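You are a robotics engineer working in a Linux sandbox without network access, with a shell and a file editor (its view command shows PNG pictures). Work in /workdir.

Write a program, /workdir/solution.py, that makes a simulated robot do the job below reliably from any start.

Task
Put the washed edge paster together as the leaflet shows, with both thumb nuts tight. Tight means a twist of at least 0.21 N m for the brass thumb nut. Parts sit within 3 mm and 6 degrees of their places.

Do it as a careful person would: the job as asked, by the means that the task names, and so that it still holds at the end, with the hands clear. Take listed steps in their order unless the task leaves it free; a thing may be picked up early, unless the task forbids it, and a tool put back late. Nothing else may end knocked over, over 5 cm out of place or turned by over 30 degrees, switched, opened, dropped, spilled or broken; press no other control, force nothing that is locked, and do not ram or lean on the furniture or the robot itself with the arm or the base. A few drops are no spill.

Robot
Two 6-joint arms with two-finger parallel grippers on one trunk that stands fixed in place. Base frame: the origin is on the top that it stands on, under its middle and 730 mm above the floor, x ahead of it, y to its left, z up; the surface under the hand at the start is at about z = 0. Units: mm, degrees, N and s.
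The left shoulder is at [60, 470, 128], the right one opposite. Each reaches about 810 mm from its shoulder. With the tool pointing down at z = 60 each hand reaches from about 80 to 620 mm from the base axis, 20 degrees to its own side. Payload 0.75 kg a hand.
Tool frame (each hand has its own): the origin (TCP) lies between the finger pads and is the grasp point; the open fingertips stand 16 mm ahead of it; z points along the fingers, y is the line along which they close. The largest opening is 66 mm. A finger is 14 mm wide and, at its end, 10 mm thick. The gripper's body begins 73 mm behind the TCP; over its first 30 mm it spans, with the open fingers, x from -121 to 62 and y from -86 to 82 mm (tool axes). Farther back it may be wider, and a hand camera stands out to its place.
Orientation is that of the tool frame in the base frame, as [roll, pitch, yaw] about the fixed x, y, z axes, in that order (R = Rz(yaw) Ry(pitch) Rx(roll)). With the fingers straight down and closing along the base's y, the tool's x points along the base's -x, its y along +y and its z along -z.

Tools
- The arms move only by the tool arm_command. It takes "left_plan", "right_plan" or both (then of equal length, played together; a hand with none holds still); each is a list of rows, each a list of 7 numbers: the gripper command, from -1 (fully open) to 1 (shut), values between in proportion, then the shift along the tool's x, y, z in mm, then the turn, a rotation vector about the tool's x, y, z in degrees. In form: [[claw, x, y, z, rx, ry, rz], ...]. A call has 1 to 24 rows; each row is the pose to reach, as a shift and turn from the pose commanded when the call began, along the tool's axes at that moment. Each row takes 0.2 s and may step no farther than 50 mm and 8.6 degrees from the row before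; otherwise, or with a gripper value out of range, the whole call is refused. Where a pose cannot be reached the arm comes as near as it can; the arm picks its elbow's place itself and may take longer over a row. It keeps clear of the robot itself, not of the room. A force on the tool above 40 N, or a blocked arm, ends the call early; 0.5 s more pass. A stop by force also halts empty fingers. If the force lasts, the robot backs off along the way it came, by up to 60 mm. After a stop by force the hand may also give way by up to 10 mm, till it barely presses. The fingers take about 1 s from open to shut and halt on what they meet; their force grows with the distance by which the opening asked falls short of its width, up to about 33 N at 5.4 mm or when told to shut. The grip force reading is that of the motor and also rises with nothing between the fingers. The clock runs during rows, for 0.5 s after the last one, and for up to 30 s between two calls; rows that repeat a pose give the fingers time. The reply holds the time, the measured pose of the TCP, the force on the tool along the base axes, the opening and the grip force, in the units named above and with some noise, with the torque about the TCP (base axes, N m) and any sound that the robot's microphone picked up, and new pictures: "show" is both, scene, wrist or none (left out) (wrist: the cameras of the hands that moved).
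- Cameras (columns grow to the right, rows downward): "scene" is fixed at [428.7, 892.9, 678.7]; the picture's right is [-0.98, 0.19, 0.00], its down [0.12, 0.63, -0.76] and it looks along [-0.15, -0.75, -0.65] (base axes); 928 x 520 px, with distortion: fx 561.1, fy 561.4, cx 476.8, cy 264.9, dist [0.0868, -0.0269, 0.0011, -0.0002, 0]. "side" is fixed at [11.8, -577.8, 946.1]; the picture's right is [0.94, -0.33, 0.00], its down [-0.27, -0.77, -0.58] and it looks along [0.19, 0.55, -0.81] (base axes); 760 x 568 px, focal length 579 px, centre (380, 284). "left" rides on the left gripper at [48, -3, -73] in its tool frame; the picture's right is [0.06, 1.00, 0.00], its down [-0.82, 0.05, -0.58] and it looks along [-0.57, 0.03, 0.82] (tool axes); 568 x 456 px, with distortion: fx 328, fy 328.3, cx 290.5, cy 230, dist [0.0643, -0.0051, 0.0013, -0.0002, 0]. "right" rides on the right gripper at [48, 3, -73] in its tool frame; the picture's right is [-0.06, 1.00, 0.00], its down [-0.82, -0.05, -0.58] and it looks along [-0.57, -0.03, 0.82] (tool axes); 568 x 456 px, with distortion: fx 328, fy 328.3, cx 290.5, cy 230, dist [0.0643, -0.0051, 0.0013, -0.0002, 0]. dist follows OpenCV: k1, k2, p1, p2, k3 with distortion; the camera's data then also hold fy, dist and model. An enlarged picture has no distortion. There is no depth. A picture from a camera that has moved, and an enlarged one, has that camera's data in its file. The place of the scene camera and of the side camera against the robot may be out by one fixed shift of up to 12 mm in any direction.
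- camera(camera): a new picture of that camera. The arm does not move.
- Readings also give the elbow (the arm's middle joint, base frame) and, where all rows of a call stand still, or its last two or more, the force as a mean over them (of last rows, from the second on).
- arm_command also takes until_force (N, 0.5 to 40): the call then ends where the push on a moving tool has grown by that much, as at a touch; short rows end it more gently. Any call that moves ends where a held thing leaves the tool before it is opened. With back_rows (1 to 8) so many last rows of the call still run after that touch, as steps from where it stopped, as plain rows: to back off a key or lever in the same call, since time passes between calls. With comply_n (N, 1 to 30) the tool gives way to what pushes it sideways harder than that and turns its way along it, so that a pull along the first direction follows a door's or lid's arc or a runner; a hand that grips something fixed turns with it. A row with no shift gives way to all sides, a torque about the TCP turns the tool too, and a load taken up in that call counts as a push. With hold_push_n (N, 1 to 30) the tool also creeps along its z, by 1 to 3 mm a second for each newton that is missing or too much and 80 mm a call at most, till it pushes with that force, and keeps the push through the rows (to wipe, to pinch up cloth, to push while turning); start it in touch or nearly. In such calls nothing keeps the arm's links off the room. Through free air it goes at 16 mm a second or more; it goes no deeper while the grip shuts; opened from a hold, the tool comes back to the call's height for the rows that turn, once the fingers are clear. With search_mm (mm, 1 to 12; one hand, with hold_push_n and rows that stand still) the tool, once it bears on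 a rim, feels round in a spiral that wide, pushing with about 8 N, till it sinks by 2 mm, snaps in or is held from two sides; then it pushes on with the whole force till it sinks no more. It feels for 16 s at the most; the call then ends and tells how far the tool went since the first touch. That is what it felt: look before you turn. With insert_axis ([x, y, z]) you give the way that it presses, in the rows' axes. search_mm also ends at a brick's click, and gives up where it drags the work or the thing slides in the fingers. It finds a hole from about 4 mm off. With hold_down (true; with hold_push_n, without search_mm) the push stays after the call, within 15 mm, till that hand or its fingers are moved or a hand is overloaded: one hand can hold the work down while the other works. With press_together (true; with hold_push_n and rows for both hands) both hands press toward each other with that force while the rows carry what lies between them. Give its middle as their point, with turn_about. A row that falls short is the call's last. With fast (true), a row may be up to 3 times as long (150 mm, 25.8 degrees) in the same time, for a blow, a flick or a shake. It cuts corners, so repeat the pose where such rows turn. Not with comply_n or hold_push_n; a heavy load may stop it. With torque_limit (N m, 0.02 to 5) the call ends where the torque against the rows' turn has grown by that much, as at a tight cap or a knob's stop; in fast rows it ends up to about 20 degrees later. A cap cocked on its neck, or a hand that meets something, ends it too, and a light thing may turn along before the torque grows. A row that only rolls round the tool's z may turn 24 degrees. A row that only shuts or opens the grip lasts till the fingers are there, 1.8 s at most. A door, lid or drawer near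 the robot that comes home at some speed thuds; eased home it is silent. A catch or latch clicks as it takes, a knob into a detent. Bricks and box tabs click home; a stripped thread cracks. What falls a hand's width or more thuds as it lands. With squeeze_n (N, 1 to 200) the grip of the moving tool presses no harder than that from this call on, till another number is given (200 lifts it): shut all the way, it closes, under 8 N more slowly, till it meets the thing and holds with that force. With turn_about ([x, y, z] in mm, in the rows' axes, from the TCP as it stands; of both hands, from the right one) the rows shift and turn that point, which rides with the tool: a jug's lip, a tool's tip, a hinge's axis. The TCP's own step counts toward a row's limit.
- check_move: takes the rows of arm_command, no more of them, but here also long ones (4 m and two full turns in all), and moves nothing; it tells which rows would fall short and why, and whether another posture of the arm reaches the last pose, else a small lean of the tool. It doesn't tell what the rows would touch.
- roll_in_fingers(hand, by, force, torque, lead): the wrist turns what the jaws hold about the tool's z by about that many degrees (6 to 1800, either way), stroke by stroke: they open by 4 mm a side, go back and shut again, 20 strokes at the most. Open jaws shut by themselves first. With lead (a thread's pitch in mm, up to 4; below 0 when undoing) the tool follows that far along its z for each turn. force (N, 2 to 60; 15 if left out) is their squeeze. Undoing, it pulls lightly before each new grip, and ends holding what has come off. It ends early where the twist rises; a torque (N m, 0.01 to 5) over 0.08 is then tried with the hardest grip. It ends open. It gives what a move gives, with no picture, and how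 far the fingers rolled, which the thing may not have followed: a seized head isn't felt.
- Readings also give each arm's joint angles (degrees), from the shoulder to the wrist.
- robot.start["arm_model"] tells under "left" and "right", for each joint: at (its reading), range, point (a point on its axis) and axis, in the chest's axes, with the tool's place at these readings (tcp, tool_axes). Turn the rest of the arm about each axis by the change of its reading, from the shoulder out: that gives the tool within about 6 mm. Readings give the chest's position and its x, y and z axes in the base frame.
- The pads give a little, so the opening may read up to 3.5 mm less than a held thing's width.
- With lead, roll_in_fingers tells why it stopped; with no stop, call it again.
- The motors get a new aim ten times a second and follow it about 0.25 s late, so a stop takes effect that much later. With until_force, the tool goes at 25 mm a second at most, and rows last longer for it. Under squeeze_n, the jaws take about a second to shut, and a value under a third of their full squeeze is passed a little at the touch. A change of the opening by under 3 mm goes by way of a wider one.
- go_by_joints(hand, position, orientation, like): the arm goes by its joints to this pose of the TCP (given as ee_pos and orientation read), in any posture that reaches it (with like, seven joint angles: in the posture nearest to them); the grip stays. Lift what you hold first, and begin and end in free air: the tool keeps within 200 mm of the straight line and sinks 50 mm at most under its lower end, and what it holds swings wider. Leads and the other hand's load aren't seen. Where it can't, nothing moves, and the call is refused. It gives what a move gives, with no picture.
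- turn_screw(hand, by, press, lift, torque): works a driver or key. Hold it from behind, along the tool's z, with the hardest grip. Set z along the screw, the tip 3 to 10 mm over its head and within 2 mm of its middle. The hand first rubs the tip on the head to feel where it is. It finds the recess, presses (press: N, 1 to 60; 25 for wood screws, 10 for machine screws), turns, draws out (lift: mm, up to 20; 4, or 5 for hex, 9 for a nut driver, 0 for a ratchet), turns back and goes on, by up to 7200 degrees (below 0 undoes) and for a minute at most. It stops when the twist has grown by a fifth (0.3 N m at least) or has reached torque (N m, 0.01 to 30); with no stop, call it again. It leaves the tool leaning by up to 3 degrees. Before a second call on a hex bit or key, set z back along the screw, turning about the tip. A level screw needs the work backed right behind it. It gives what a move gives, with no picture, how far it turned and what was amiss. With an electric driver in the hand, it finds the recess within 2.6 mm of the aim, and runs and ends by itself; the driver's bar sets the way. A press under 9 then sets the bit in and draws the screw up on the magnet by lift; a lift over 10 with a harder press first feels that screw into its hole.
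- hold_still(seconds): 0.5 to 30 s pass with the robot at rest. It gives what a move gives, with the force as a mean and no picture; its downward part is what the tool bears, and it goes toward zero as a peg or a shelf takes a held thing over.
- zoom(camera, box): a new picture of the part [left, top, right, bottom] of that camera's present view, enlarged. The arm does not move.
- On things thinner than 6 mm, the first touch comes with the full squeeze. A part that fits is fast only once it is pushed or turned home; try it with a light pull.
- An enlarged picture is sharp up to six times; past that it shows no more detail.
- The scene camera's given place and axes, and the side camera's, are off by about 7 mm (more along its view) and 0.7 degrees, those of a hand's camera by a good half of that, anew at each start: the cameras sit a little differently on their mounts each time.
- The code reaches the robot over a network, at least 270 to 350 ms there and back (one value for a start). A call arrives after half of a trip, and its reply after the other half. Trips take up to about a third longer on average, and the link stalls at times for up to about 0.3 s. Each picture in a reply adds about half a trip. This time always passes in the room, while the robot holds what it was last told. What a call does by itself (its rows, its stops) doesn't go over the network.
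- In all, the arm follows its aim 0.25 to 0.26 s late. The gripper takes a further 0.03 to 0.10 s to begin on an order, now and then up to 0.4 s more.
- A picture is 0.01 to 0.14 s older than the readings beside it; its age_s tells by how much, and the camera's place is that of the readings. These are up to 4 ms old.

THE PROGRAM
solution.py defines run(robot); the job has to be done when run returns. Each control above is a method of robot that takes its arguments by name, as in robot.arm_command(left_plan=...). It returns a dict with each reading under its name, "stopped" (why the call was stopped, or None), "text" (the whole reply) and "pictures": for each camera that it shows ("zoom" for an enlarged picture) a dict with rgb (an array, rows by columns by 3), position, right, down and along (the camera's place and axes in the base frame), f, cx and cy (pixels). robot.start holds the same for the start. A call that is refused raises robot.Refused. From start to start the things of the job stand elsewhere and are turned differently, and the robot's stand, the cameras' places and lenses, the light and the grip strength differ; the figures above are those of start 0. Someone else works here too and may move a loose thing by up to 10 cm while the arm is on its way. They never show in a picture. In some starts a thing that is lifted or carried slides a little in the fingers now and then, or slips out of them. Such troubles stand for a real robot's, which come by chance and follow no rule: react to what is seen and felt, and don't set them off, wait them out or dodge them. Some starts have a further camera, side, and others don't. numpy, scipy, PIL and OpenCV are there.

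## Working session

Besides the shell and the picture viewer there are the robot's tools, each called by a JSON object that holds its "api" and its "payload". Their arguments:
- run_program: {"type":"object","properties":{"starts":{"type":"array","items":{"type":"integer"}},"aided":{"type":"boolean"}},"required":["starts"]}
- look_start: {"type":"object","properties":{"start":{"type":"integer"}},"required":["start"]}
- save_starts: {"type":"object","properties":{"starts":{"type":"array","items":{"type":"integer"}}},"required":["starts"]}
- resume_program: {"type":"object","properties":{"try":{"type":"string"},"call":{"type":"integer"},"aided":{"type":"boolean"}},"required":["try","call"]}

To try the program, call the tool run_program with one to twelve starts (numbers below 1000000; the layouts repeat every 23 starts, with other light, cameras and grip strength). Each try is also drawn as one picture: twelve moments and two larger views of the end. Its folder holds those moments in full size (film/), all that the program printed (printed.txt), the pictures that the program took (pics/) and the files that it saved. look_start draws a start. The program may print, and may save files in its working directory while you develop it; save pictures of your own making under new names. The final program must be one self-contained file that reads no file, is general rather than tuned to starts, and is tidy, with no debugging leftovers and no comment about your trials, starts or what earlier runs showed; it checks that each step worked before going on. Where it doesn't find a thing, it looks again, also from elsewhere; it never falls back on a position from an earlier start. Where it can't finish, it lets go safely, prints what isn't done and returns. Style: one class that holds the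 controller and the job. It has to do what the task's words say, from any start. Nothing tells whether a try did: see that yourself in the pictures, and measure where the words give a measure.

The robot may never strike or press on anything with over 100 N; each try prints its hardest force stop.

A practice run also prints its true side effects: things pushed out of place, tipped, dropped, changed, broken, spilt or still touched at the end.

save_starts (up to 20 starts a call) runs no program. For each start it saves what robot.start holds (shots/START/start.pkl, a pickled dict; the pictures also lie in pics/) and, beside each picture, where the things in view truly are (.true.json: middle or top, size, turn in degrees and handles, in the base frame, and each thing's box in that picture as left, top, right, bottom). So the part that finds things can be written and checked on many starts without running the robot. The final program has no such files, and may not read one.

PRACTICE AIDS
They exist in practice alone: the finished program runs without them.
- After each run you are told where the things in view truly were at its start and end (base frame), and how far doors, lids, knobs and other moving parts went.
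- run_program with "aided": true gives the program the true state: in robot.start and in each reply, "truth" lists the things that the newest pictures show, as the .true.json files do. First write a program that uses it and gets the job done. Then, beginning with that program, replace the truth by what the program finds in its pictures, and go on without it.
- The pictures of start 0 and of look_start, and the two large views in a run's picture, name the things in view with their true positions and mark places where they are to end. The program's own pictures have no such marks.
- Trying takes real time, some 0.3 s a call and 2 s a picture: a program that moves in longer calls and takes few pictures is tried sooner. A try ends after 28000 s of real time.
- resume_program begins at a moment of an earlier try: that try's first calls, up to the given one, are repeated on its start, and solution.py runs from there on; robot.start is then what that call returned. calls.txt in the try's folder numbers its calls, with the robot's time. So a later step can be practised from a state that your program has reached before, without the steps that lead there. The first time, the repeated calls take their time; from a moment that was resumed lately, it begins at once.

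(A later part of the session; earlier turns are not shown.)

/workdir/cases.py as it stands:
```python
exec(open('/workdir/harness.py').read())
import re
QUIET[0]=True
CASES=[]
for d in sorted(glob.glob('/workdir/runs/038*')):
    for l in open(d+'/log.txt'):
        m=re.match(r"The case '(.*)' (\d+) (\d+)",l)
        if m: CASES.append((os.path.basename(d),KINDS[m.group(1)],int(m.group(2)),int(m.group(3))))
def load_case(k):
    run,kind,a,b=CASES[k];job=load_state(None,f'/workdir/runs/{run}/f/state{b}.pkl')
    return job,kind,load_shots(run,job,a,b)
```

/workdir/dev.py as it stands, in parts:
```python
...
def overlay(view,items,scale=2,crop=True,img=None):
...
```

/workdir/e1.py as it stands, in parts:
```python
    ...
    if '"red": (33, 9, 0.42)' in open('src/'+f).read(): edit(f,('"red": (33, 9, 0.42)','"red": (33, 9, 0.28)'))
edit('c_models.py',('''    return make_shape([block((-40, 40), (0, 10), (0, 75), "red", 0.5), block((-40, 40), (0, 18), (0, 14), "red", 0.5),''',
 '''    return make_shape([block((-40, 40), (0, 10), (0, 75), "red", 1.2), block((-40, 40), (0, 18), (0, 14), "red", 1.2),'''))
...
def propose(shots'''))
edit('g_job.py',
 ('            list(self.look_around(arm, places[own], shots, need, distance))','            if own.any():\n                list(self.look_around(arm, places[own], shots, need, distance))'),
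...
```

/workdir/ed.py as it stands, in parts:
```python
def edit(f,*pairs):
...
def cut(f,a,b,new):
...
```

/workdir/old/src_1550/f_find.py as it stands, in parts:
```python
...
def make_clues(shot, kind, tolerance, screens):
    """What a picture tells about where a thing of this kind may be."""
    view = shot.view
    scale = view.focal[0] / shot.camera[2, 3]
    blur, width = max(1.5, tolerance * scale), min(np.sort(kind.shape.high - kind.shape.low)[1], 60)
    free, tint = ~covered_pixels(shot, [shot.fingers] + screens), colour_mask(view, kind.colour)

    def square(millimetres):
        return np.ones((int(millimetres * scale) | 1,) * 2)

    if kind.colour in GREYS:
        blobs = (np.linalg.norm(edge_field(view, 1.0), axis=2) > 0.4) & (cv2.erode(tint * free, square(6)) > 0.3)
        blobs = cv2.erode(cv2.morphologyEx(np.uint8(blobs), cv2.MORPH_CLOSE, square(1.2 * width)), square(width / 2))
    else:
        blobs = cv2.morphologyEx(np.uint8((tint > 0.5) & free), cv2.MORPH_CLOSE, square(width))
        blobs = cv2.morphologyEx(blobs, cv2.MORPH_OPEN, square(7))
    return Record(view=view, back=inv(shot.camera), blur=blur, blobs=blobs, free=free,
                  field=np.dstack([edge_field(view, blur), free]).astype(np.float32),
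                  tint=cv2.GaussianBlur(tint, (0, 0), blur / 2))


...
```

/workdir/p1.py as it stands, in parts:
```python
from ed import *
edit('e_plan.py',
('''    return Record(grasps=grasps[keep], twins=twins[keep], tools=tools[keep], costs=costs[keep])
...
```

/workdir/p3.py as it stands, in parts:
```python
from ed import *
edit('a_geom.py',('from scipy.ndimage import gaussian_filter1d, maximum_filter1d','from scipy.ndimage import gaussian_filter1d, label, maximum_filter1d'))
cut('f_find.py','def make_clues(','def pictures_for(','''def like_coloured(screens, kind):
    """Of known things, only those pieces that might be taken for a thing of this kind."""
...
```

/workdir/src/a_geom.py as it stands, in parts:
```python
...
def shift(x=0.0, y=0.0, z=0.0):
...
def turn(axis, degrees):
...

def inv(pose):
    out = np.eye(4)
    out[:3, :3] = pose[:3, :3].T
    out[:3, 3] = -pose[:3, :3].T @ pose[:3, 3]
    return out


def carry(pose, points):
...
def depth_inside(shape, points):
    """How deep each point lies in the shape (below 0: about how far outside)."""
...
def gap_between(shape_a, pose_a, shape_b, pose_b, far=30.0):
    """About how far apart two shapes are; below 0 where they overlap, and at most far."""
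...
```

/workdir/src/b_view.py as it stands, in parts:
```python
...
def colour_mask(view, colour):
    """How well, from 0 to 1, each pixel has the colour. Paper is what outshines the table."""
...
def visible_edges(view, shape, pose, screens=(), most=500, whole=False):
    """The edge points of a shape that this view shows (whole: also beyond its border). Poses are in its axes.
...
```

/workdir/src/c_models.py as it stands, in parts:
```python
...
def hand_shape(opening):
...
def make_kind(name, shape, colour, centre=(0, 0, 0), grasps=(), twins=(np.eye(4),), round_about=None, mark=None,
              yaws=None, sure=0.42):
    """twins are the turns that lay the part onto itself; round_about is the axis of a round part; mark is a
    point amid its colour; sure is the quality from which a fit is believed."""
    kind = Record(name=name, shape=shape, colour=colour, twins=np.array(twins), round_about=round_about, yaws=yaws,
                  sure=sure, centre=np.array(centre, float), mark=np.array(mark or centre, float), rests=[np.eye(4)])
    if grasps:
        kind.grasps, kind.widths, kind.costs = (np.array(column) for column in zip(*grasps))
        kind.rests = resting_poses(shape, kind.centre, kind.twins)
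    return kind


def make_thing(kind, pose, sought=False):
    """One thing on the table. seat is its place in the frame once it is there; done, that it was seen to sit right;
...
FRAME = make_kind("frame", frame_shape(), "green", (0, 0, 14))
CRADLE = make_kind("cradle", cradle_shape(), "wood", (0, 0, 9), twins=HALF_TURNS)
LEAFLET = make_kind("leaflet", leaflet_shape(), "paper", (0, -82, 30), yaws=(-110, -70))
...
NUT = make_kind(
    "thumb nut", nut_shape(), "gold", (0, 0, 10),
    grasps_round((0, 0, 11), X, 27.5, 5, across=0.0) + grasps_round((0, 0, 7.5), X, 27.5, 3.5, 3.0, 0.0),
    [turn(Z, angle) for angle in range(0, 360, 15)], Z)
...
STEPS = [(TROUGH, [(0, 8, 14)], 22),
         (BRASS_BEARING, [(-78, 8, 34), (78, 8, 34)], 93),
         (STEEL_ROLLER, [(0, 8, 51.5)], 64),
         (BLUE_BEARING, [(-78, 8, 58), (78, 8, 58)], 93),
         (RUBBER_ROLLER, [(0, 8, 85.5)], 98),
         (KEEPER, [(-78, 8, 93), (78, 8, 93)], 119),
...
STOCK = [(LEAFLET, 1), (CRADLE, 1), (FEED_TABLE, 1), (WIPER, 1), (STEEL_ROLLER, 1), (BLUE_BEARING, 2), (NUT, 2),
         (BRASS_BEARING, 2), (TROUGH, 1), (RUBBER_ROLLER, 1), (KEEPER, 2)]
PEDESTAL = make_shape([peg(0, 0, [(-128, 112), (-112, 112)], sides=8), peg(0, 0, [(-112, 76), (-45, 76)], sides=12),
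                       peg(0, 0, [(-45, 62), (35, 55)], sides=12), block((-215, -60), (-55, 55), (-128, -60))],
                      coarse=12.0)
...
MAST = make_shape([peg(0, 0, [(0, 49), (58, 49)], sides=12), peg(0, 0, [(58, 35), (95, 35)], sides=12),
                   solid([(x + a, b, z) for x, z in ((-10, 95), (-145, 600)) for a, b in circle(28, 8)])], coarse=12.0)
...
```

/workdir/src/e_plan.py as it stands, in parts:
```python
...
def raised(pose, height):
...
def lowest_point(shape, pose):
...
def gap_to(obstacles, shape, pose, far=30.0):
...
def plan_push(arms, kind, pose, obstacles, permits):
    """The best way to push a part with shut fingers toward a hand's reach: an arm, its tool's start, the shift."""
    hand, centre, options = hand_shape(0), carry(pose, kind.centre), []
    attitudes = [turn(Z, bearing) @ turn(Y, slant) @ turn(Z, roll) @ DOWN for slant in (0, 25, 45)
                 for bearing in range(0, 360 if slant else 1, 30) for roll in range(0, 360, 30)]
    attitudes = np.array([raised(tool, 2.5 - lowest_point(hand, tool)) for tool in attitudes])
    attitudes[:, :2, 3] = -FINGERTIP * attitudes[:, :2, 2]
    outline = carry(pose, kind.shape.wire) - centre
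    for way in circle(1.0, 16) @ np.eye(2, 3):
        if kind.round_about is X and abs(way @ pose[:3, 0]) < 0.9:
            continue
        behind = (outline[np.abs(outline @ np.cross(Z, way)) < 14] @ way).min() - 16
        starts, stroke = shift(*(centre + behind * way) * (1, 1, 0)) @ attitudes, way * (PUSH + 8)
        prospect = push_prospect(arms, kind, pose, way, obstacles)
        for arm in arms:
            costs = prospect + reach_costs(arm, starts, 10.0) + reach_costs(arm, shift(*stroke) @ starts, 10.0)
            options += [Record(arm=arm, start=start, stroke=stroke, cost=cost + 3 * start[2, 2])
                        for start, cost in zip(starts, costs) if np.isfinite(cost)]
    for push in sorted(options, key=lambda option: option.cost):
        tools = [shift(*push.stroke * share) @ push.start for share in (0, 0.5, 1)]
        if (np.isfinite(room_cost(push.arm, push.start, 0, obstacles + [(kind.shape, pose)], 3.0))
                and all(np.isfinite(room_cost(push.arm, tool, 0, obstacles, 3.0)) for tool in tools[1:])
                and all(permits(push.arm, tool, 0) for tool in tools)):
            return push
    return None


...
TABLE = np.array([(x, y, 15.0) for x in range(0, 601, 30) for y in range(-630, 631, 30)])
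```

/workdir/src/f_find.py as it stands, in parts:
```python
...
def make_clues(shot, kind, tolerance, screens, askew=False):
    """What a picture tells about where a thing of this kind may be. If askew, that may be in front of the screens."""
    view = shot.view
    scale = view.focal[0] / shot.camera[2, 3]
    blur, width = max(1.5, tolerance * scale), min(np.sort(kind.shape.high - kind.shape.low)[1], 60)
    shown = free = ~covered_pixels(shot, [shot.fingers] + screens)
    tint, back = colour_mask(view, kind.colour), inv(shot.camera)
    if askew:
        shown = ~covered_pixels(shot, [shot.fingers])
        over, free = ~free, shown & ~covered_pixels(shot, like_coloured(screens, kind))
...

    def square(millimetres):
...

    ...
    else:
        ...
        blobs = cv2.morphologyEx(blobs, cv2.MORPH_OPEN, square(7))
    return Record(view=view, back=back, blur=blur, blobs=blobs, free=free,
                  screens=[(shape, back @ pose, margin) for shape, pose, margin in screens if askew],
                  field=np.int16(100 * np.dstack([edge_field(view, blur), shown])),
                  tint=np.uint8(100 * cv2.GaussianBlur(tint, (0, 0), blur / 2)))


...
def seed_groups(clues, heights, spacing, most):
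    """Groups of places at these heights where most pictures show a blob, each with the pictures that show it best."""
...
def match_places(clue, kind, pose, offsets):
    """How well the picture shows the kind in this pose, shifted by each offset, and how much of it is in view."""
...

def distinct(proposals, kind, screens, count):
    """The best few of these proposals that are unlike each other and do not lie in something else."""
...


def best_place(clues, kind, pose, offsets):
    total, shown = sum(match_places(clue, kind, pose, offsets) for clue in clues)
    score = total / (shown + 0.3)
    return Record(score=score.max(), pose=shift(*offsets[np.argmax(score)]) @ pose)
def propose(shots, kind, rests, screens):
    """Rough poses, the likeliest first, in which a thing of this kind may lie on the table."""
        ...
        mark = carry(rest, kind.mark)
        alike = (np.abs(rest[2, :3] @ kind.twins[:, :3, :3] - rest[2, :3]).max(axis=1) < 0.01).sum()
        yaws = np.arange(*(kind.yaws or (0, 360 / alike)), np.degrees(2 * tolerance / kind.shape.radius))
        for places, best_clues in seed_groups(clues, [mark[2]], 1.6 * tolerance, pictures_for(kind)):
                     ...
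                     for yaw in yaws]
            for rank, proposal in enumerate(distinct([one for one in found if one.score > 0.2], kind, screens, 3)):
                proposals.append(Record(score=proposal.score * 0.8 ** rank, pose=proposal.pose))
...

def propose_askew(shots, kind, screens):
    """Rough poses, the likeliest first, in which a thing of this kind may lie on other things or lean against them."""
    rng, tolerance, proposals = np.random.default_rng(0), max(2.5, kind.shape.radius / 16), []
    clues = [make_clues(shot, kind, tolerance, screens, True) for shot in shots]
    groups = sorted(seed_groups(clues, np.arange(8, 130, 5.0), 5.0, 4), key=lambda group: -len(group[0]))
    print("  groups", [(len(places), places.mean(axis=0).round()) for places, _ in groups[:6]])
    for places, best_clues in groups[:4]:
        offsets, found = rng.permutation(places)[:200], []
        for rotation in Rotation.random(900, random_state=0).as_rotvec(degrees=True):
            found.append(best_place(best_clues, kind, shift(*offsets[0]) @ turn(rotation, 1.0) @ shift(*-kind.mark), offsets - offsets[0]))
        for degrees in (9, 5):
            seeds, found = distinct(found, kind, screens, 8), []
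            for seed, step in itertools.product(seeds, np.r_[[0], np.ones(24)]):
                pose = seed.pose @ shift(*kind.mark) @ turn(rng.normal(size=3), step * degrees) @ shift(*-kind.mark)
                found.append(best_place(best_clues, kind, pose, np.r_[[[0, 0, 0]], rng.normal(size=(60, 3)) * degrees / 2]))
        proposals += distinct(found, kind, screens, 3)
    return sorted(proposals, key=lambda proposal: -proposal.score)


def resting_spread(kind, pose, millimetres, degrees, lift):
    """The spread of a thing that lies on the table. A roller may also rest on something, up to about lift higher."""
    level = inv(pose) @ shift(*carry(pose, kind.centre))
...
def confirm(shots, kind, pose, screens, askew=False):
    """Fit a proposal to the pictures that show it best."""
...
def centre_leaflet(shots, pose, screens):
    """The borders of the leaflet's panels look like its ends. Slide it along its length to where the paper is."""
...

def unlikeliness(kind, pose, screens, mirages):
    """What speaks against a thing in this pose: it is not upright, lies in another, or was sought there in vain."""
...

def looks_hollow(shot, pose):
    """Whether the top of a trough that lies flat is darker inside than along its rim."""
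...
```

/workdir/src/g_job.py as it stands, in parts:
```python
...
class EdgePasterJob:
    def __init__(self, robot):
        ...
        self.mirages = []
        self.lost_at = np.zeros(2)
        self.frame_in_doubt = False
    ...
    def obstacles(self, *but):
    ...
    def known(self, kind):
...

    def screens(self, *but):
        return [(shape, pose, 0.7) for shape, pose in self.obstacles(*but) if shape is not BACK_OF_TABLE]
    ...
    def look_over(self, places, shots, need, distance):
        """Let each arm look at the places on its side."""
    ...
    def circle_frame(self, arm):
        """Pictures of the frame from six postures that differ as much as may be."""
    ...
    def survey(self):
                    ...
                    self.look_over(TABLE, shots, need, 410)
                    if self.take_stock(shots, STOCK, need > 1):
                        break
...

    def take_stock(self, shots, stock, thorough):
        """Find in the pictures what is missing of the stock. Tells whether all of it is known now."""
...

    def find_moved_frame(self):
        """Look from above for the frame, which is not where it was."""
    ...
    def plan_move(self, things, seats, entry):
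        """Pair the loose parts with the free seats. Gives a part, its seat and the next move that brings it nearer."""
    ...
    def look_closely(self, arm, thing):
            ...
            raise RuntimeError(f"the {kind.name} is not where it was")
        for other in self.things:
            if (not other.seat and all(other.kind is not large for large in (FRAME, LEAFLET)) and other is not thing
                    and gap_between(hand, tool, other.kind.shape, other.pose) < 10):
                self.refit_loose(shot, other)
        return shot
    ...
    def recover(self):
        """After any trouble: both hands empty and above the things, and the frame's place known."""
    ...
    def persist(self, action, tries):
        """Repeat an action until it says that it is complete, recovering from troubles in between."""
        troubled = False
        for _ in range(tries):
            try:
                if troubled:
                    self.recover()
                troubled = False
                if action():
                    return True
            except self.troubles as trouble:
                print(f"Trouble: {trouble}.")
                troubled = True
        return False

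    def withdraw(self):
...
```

View /workdir/v/a.jpg

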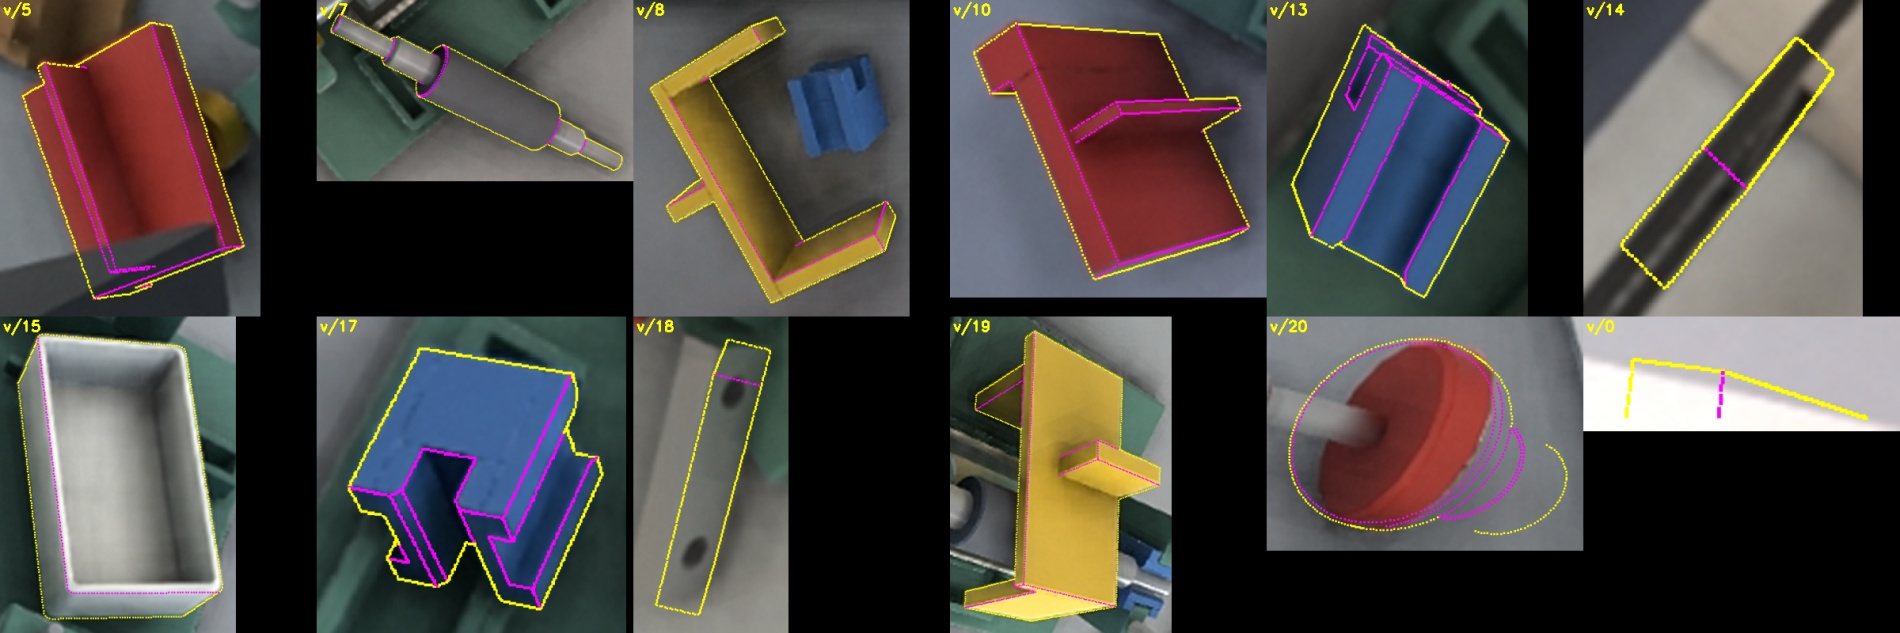

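```bash
cd /workdir; cat > p4.py <<'EOF'
from ed import *
edit('f_find.py',
('''    tint, back = colour_mask(view, kind.colour), inv(shot.camera)
''','''    tint = colour_mask(view, kind.colour)
'''),
('''back=back, blur=blur, blobs=blobs, free=free,
                  screens=[(shape, back @ pose, margin) for shape, pose, margin in screens if askew],
''','''back=inv(shot.camera), blur=blur, blobs=blobs, free=free,
'''),
('''    total, shown = sum(match_places(clue, kind, pose, offsets) for clue in clues)
''','''    offsets = offsets[offsets[:, 2] + lowest_point(kind.shape, pose) > -3 - kind.shape.radius / 20]
    if not len(offsets):
        return Record(score=0.0, pose=pose)
    total, shown = sum(match_places(clue, kind, pose, offsets) for clue in clues)
'''))
cut('f_find.py','def distinct(','def best_place(','''def alike(kind, pose, other):
    corners, there = kind.shape.corners, carry(other, kind.shape.corners)
    return any(np.linalg.norm(carry(pose @ twin, corners) - there, axis=1).max() < kind.shape.radius / 2
               for twin in kind.twins)


def distinct(proposals, kind, screens, count):
    """The best few of these proposals that are unlike each other and do not lie in something else."""
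    chosen, others = [], [screen[:2] for screen in screens]
    for proposal in sorted(proposals, key=lambda proposal: -proposal.score)[:150]:
        if len(chosen) == count or proposal.score < 0.2:
            break
        if not any(alike(kind, proposal.pose, other.pose) for other in chosen) and (
                gap_to(others, kind.shape, proposal.pose) > -8):
            chosen.append(proposal)
    return chosen


''')
edit('f_find.py',
('''        alike = (np.abs(rest''','''        same = (np.abs(rest'''),('(0, 360 / alike)','(0, 360 / same)'),
('distinct([one for one in found if one.score > 0.2], kind, screens, 3)','distinct(found, kind, screens, 3)'))
cut('f_find.py','def propose_askew(','def resting_spread(','''def propose_askew(shots, kind, screens):
    """Rough poses, the likeliest first, in which a thing of this kind may lie on other things or lean against them."""
    rng, tolerance, proposals = np.random.default_rng(0), max(2.5, kind.shape.radius / 16), []
    clues = [make_clues(shot, kind, tolerance, screens, True) for shot in shots]
    supports = [(shape, inv(pose)) for shape, pose, _ in screens if shape is not MAST and shape is not PEDESTAL]
    groups = [(rng.permutation(places)[:200], len(places), best_clues)
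              for places, best_clues in seed_groups(clues, np.arange(8, 130, 5.0), 5.0, 4)]
    groups = [group for group in groups if any(
        depth_inside(shape, carry(back, group[0])).max() > -kind.shape.radius for shape, back in supports)]
    for places, _, best_clues in sorted(groups, key=lambda group: -group[1])[:3]:
        found = [best_place(best_clues, kind, turn(rotation, 1.0) @ shift(*-kind.mark), places)
                 for rotation in Rotation.random(900, random_state=0).as_rotvec(degrees=True)]
        for degrees in (9, 5):
            seeds = distinct(found, kind, screens, 8)
            found = seeds + [best_place(best_clues, kind, seed.pose @ turned_about(kind.mark, rng.normal(size=3), degrees),
                                        rng.normal(size=(60, 3)) * degrees / 2) for seed in seeds * 24]
        proposals += distinct(found, kind, screens, 3)
    return sorted(proposals, key=lambda proposal: -proposal.score)


''')
cut('f_find.py','def unlikeliness(','def looks_hollow(','''def unlikeliness(kind, pose, screens, mirages, askew):
    """What speaks against a thing in this pose: it is not upright, lies in another or in the table, is askew with
    nothing to rest on, or was sought there in vain."""
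    centre, upright = carry(pose, kind.centre), kind.rests[0] @ kind.twins
    gap, foot = gap_to([screen[:2] for screen in screens], kind.shape, pose), lowest_point(kind.shape, pose)
    toppled = (upright[:, 2, :3] @ pose[2, :3]).max() < 0.9
    missed = sum(other.kind is kind and np.linalg.norm(carry(other.pose, kind.centre) - centre) < 15 for other in mirages)
    return (toppled * (0.04 + max(centre[2] - foot - kind.centre[2], 0) / 150) + max(-min(gap, foot) - 4, 0) / 30
            + askew * (0.08 + max(gap - 4, 0) / 60) + 0.12 * missed)


def find_kind(shots, kind, screens, mirages, effort):
    """The best fit of a thing of this kind in the pictures, or None.

    With an effort of 0 a clear upright one will do; with 2, one that lies askew is looked for too."""
    fits, behind = [], [screen for screen in screens if screen[0] is not CRADLE.shape]

    def judge(poses, askew=False):
        for pose in poses:
            fits.append(confirm(shots, kind, pose, screens, askew))
            fits[-1].quality -= unlikeliness(kind, fits[-1].pose, screens, mirages, askew)
            fits[-1].askew = askew
        fits.sort(key=lambda fit: -fit.quality)

    for rests in (kind.rests[:1], kind.rests[1:]):
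        if rests and (effort or not fits or fits[0].quality < max(kind.sure, 0.6)):
            judge(proposal.pose for proposal in propose(shots, kind, rests, behind)[:4 + len(rests)])
    if effort > 1 and not (fits and fits[0].quality > 0.72):
        judge([proposal.pose for proposal in propose_askew(shots, kind, screens)[:5]], True)
        for fit in [fit for fit in fits if fit.askew][:2 * (kind.round_about is not X)]:
            judge([fit.pose @ turned_about(kind.shape.middle, axis, angle)
                   for axis in (X, Y, Z) for angle in (-90, 90, 180)], True)
    if fits and kind is LEAFLET:
        fits = [confirm(shots, kind, centre_leaflet(shots, fits[0].pose, screens), screens)]
    print(f"  {kind.name}:", *(f"{fit.quality:.2f}@{fit.pose[:3, 3].round()}" for fit in fits[:3]))
    return fits[0] if fits and fits[0].quality > kind.sure else None


''')
edit('a_geom.py',('''def inv(pose):''','''def turned_about(point, axis, degrees):
    return shift(*point) @ turn(axis, degrees) @ shift(*-point)


def inv(pose):'''))
cut('g_job.py','    def take_stock(','    def find_moved_frame(','''    def take_stock(self, shots, stock, effort):
        """Find in the pictures what is missing of the stock. Tells whether all of it is known now."""
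        for kind, count in stock:
            while len(self.known(kind)) < count:
                fit = find_kind(shots, kind, self.screens(), self.mirages, max(effort, kind is NUT))
                fit = fit or (effort and self.unmask(shots, kind))
                if not fit:
                    break
                self.things.append(make_thing(kind, fit.pose, len(stock) == 1))
        return all(len(self.known(kind)) >= count for kind, count in stock)

    def unmask(self, shots, kind):
        """The fit of a thing that was taken for something else, which is then forgotten; or None."""
        others = [thing for thing in self.loose() if thing.kind is not kind]
        screens = self.screens(*others)
        fit = find_kind(shots, kind, screens, self.mirages, 1)
        rivals = [other for other in others if fit and gap_between(other.kind.shape, other.pose, kind.shape, fit.pose) < -4]
        if not rivals or any(confirm(shots, rival.kind, rival.pose, screens).quality > fit.quality - 0.03 for rival in rivals):
            return None
        for rival in rivals:
            self.forget(rival)
        return fit

    def forget(self, thing):
        self.things = [other for other in self.things if other is not thing]
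        self.lost_at[thing.kind.name] = thing.pose[:2, 3]

    def search(self, kind):
        """Look for what is missing of a kind, in ever wider circles round where it was last known to be."""
        shots, stock = [], [entry for entry in STOCK if entry[0] is kind]
        distances = np.linalg.norm(TABLE[:, :2] - self.lost_at.get(kind.name, (250, 0)), axis=1)
        for radius, need, distance in ((130, 1.5, 300), (280, 1.5, 380), (0, 0, 0), (2000, 1.0, 410), (2000, 2.5, 340)):
            if radius:
                self.look_over(TABLE[distances < radius], shots, need, distance)
            else:
                shots += self.circle_frame(self.arms[int(self.frame.pose[1, 3] < 0)])
            if shots and self.take_stock(shots, stock, 2):
                return

''')
edit('g_job.py',
('self.lost_at = np.zeros(2)','self.lost_at = {}'),
('self.take_stock(shots, STOCK, need > 1)','self.take_stock(shots, STOCK, int(need > 1))'),
('''    def screens(self, *but):''','''    def loose(self):
        return [thing for thing in self.things if not thing.seat and thing.kind.colour in PART_COLOURS]

    def screens(self, *but):'''),
('''        for other in self.things:
            if (not other.seat and all(other.kind is not large for large in (FRAME, LEAFLET)) and other is not thing
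                    and gap_between(hand, tool, other.kind.shape, other.pose) < 10):
''','''        for other in self.loose() + self.known(CRADLE):
            if other is not thing and gap_between(hand, tool, other.kind.shape, other.pose) < 10:
'''),
('''        troubled = False
        for _ in range(tries):
            try:
                if troubled:
                    self.recover()
                troubled = False
                if action():
                    return True
            except self.troubles as trouble:
                print(f"Trouble: {trouble}.")
                troubled = True
        return False
''','''        troubles = []
        for _ in range(tries):
            try:
                if troubles:
                    self.recover()
                if action():
                    return True
                troubles = []
            except self.troubles as trouble:
                print(f"Trouble: {trouble}.")
                troubles.append(str(trouble))
            if troubles[-5:] == troubles[-1:] * 5 and troubles:
                break
        return False
'''))
edit('g_job.py',('not thing.seat and thing.kind.colour in PART_COLOURS','not thing.seat and len(thing.kind.grasps)'))
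edit('c_models.py',('''mark=np.array(mark or centre, float), rests=[np.eye(4)])''','''mark=np.array(mark or centre, float), rests=[np.eye(4)],
                  grasps=())'''))
edit('e_plan.py',('raised(tool, 2.5 - lowest_point(hand, tool)) for tool in attitudes])','raised(tool, foot + 2.5 - lowest_point(hand, tool)) for tool in attitudes])'),
('''    hand, centre, options = hand_shape(0), carry(pose, kind.centre), []
''','''    hand, centre, foot, options = hand_shape(0), carry(pose, kind.centre), max(lowest_point(kind.shape, pose), 0), []
'''))
EOF
python3 p4.py; cat > t48.py <<'EOF'
exec(open('/workdir/cases.py').read())
for k in map(int,sys.argv[1:]):
    job,kind,shots=load_case(k);t0=time.time();scr=job.screens();job.permits=clear_of_body
    print('CASE',k,end='')
    b=find_kind(shots,kind,scr,[],2);t1=time.time()
    if b:
        th=make_thing(kind,b.pose);job.things.append(th)
        _,seats,entry=[s for s in STEPS if s[0] is kind][0]
        _,seat,m=job.plan_move([th],seats,entry)
        if m is None:
            p=plan_push(job.arms,kind,th.pose,job.obstacles(th),job.permits);print('   push',p and (p.stroke.round(),p.start[:3,3].round()))
        s=max(shots,key=lambda s:len(visible_edges(s.view,kind.shape,inv(s.camera)@b.pose,[(a,inv(s.camera)@p,m) for a,p,m in [s.fingers]+scr],5000).index))
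        im=overlay(s.view,[(kind.shape,inv(s.camera)@b.pose,[])],3);q=300/max(im.shape[:2]);cv2.imwrite(f'v/{k}.png',cv2.resize(im,None,fx=q,fy=q,interpolation=cv2.INTER_AREA))
    else: cv2.imwrite(f'v/{k}.png',np.zeros((300,300,3),np.uint8))
    print(f'   t {t1-t0:.0f} {time.time()-t1:.0f}',flush=True)
EOF
export OMP_NUM_THREADS=1 OPENBLAS_NUM_THREADS=1; (python3 t48.py 0 1 2 3 4 5 6 7 8 9 10 > o1.txt 2>&1 &); python3 t48.py 11 12 13 14 15 16 17 18 19 20 21 > o2.txt 2>&1; sleep 30; cat o1.txt o2.txt | sed 's/array//g' | cut -c1-200; python3 mont.py v/a.jpg 8 1900 v/{0..21}.png
```

```text
CASE 0  keeper plate: 0.83@[ 223. -209.    9.] 0.83@[ 220. -209.   21.] 0.82@[ 223. -209.    9.]
keeper plate: right hand, cost 1.1, to the frame
   t 24 1
CASE 1  thumb nut: 0.83@[ 285. -240.   17.] 0.72@[ 285. -240.   -1.] 0.51@[ 290. -234.    5.]
thumb nut: right hand, cost 21.2, to the table
   t 3 12
CASE 2  wiper: 0.73@[ 146. -163.   20.] 0.60@[147. -92.  20.] 0.42@[ 147. -160.   33.]
wiper: right hand, cost 18.5, to the table
   t 9 3
CASE 3  rubber roller: 0.70@[137.  33.  15.] 0.62@[137.  33.  15.] 0.22@[155.  36.  17.]
rubber roller: left hand, cost 3.1, to the frame
   t 38 1
CASE 4  thumb nut: 0.88@[ 409. -115.    0.] 0.65@[ 414. -109.    6.] 0.64@[ 415. -119.    5.]
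thumb nut: right hand, cost 0.5, to the frame
   t 3 2
CASE 5  wiper: 0.78@[ 442. -184.   19.] 0.78@[ 442. -185.   18.] 0.59@[ 388. -131.   31.]
wiper: right hand, cost 16.9, to the table
   t 20 1
CASE 6  blue bearing: 0.87@[193.  88.  16.] 0.80@[187.  55.  16.] 0.45@[190.  72.  34.]
blue bearing: left hand, cost 6.5, to the table
   t 3 3
CASE 7  rubber roller: 0.75@[ 139. -139.   28.] 0.35@[ 141. -162.   25.] 0.07@[ 206. -265.   28.]
rubber roller: right hand, cost 0.9, to the frame
   t 36 1
CASE 8  feed table: 0.88@[199.  78.  15.] 0.38@[192.  77.  27.] 0.19@[269.  84.   0.]
feed table: left hand, cost 4.0, to the table
   t 8 2
CASE 9  thumb nut: 0.84@[264. 132.  -2.] 0.84@[266. 134.  17.] 0.55@[259. 137.   4.]
thumb nut: left hand, cost 0.2, to the frame
   t 3 2
CASE 10  wiper: 0.72@[252. 112.  41.] 0.54@[191. 156.  40.] 0.52@[186. 147.  40.]
wiper: left hand, cost 6.4, to the table
   t 6 3
CASE 11  thumb nut: 0.38@[265. 139.  -1.] 0.37@[266. 142.  17.] 0.36@[266. 143.   6.]
   t 4 0
CASE 12  brass bearing: 0.64@[388. -42.   0.] 0.45@[388. -43.  24.] 0.36@[378. -37.  12.]
brass bearing: right hand, cost 0.5, to the frame
   t 20 0
CASE 13  blue bearing: 0.68@[290.  26.  31.] 0.68@[290.  26.  31.] 0.68@[290.  26.  31.]
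blue bearing: right hand, cost 7.8, to the frame
   t 18 3
CASE 14  keeper plate: 0.36@[513. 164.  -0.] 0.22@[404. -61.  11.] 0.21@[409. -63.  13.]
   t 16 0
CASE 15  trough: 0.90@[271.  12.  26.] 0.90@[271.  12.  26.] 0.90@[271.  12.  26.]
trough: left hand, cost 0.4, to the frame
   t 28 0
CASE 16  brass bearing: 0.75@[149. 275.  24.] 0.73@[149. 275.  23.] 0.53@[149. 275.  -0.]
brass bearing: left hand, cost 18.4, to the table
   t 2 2
CASE 17  blue bearing: 0.72@[348.   7.  34.] 0.67@[349.   7.  33.] 0.67@[349.   7.  33.]
blue bearing: left hand, cost 14.7, to the table
   t 17 2
CASE 18  keeper plate: 0.60@[270. 137.  22.] 0.60@[270. 137.  22.] 0.60@[279. 145.  20.]
   t 17 0
CASE 19  feed table: -0.01@[428.  53.  -0.] -0.04@[438.  40.  78.] -0.05@[425.  19.  78.]
   t 18 0
CASE 20  steel roller: 0.68@[346.  75.  43.] 0.13@[381. 122.  25.] 0.04@[494. 165.  17.]
steel roller: left hand, cost 0.9, to the frame
   t 17 1
CASE 21  blue bearing: 0.62@[436. 103.  13.] 0.54@[417.  75.  13.] 0.53@[417.  75.  13.]
blue bearing: left hand, cost 10.0, to the table
   t 4 3
```

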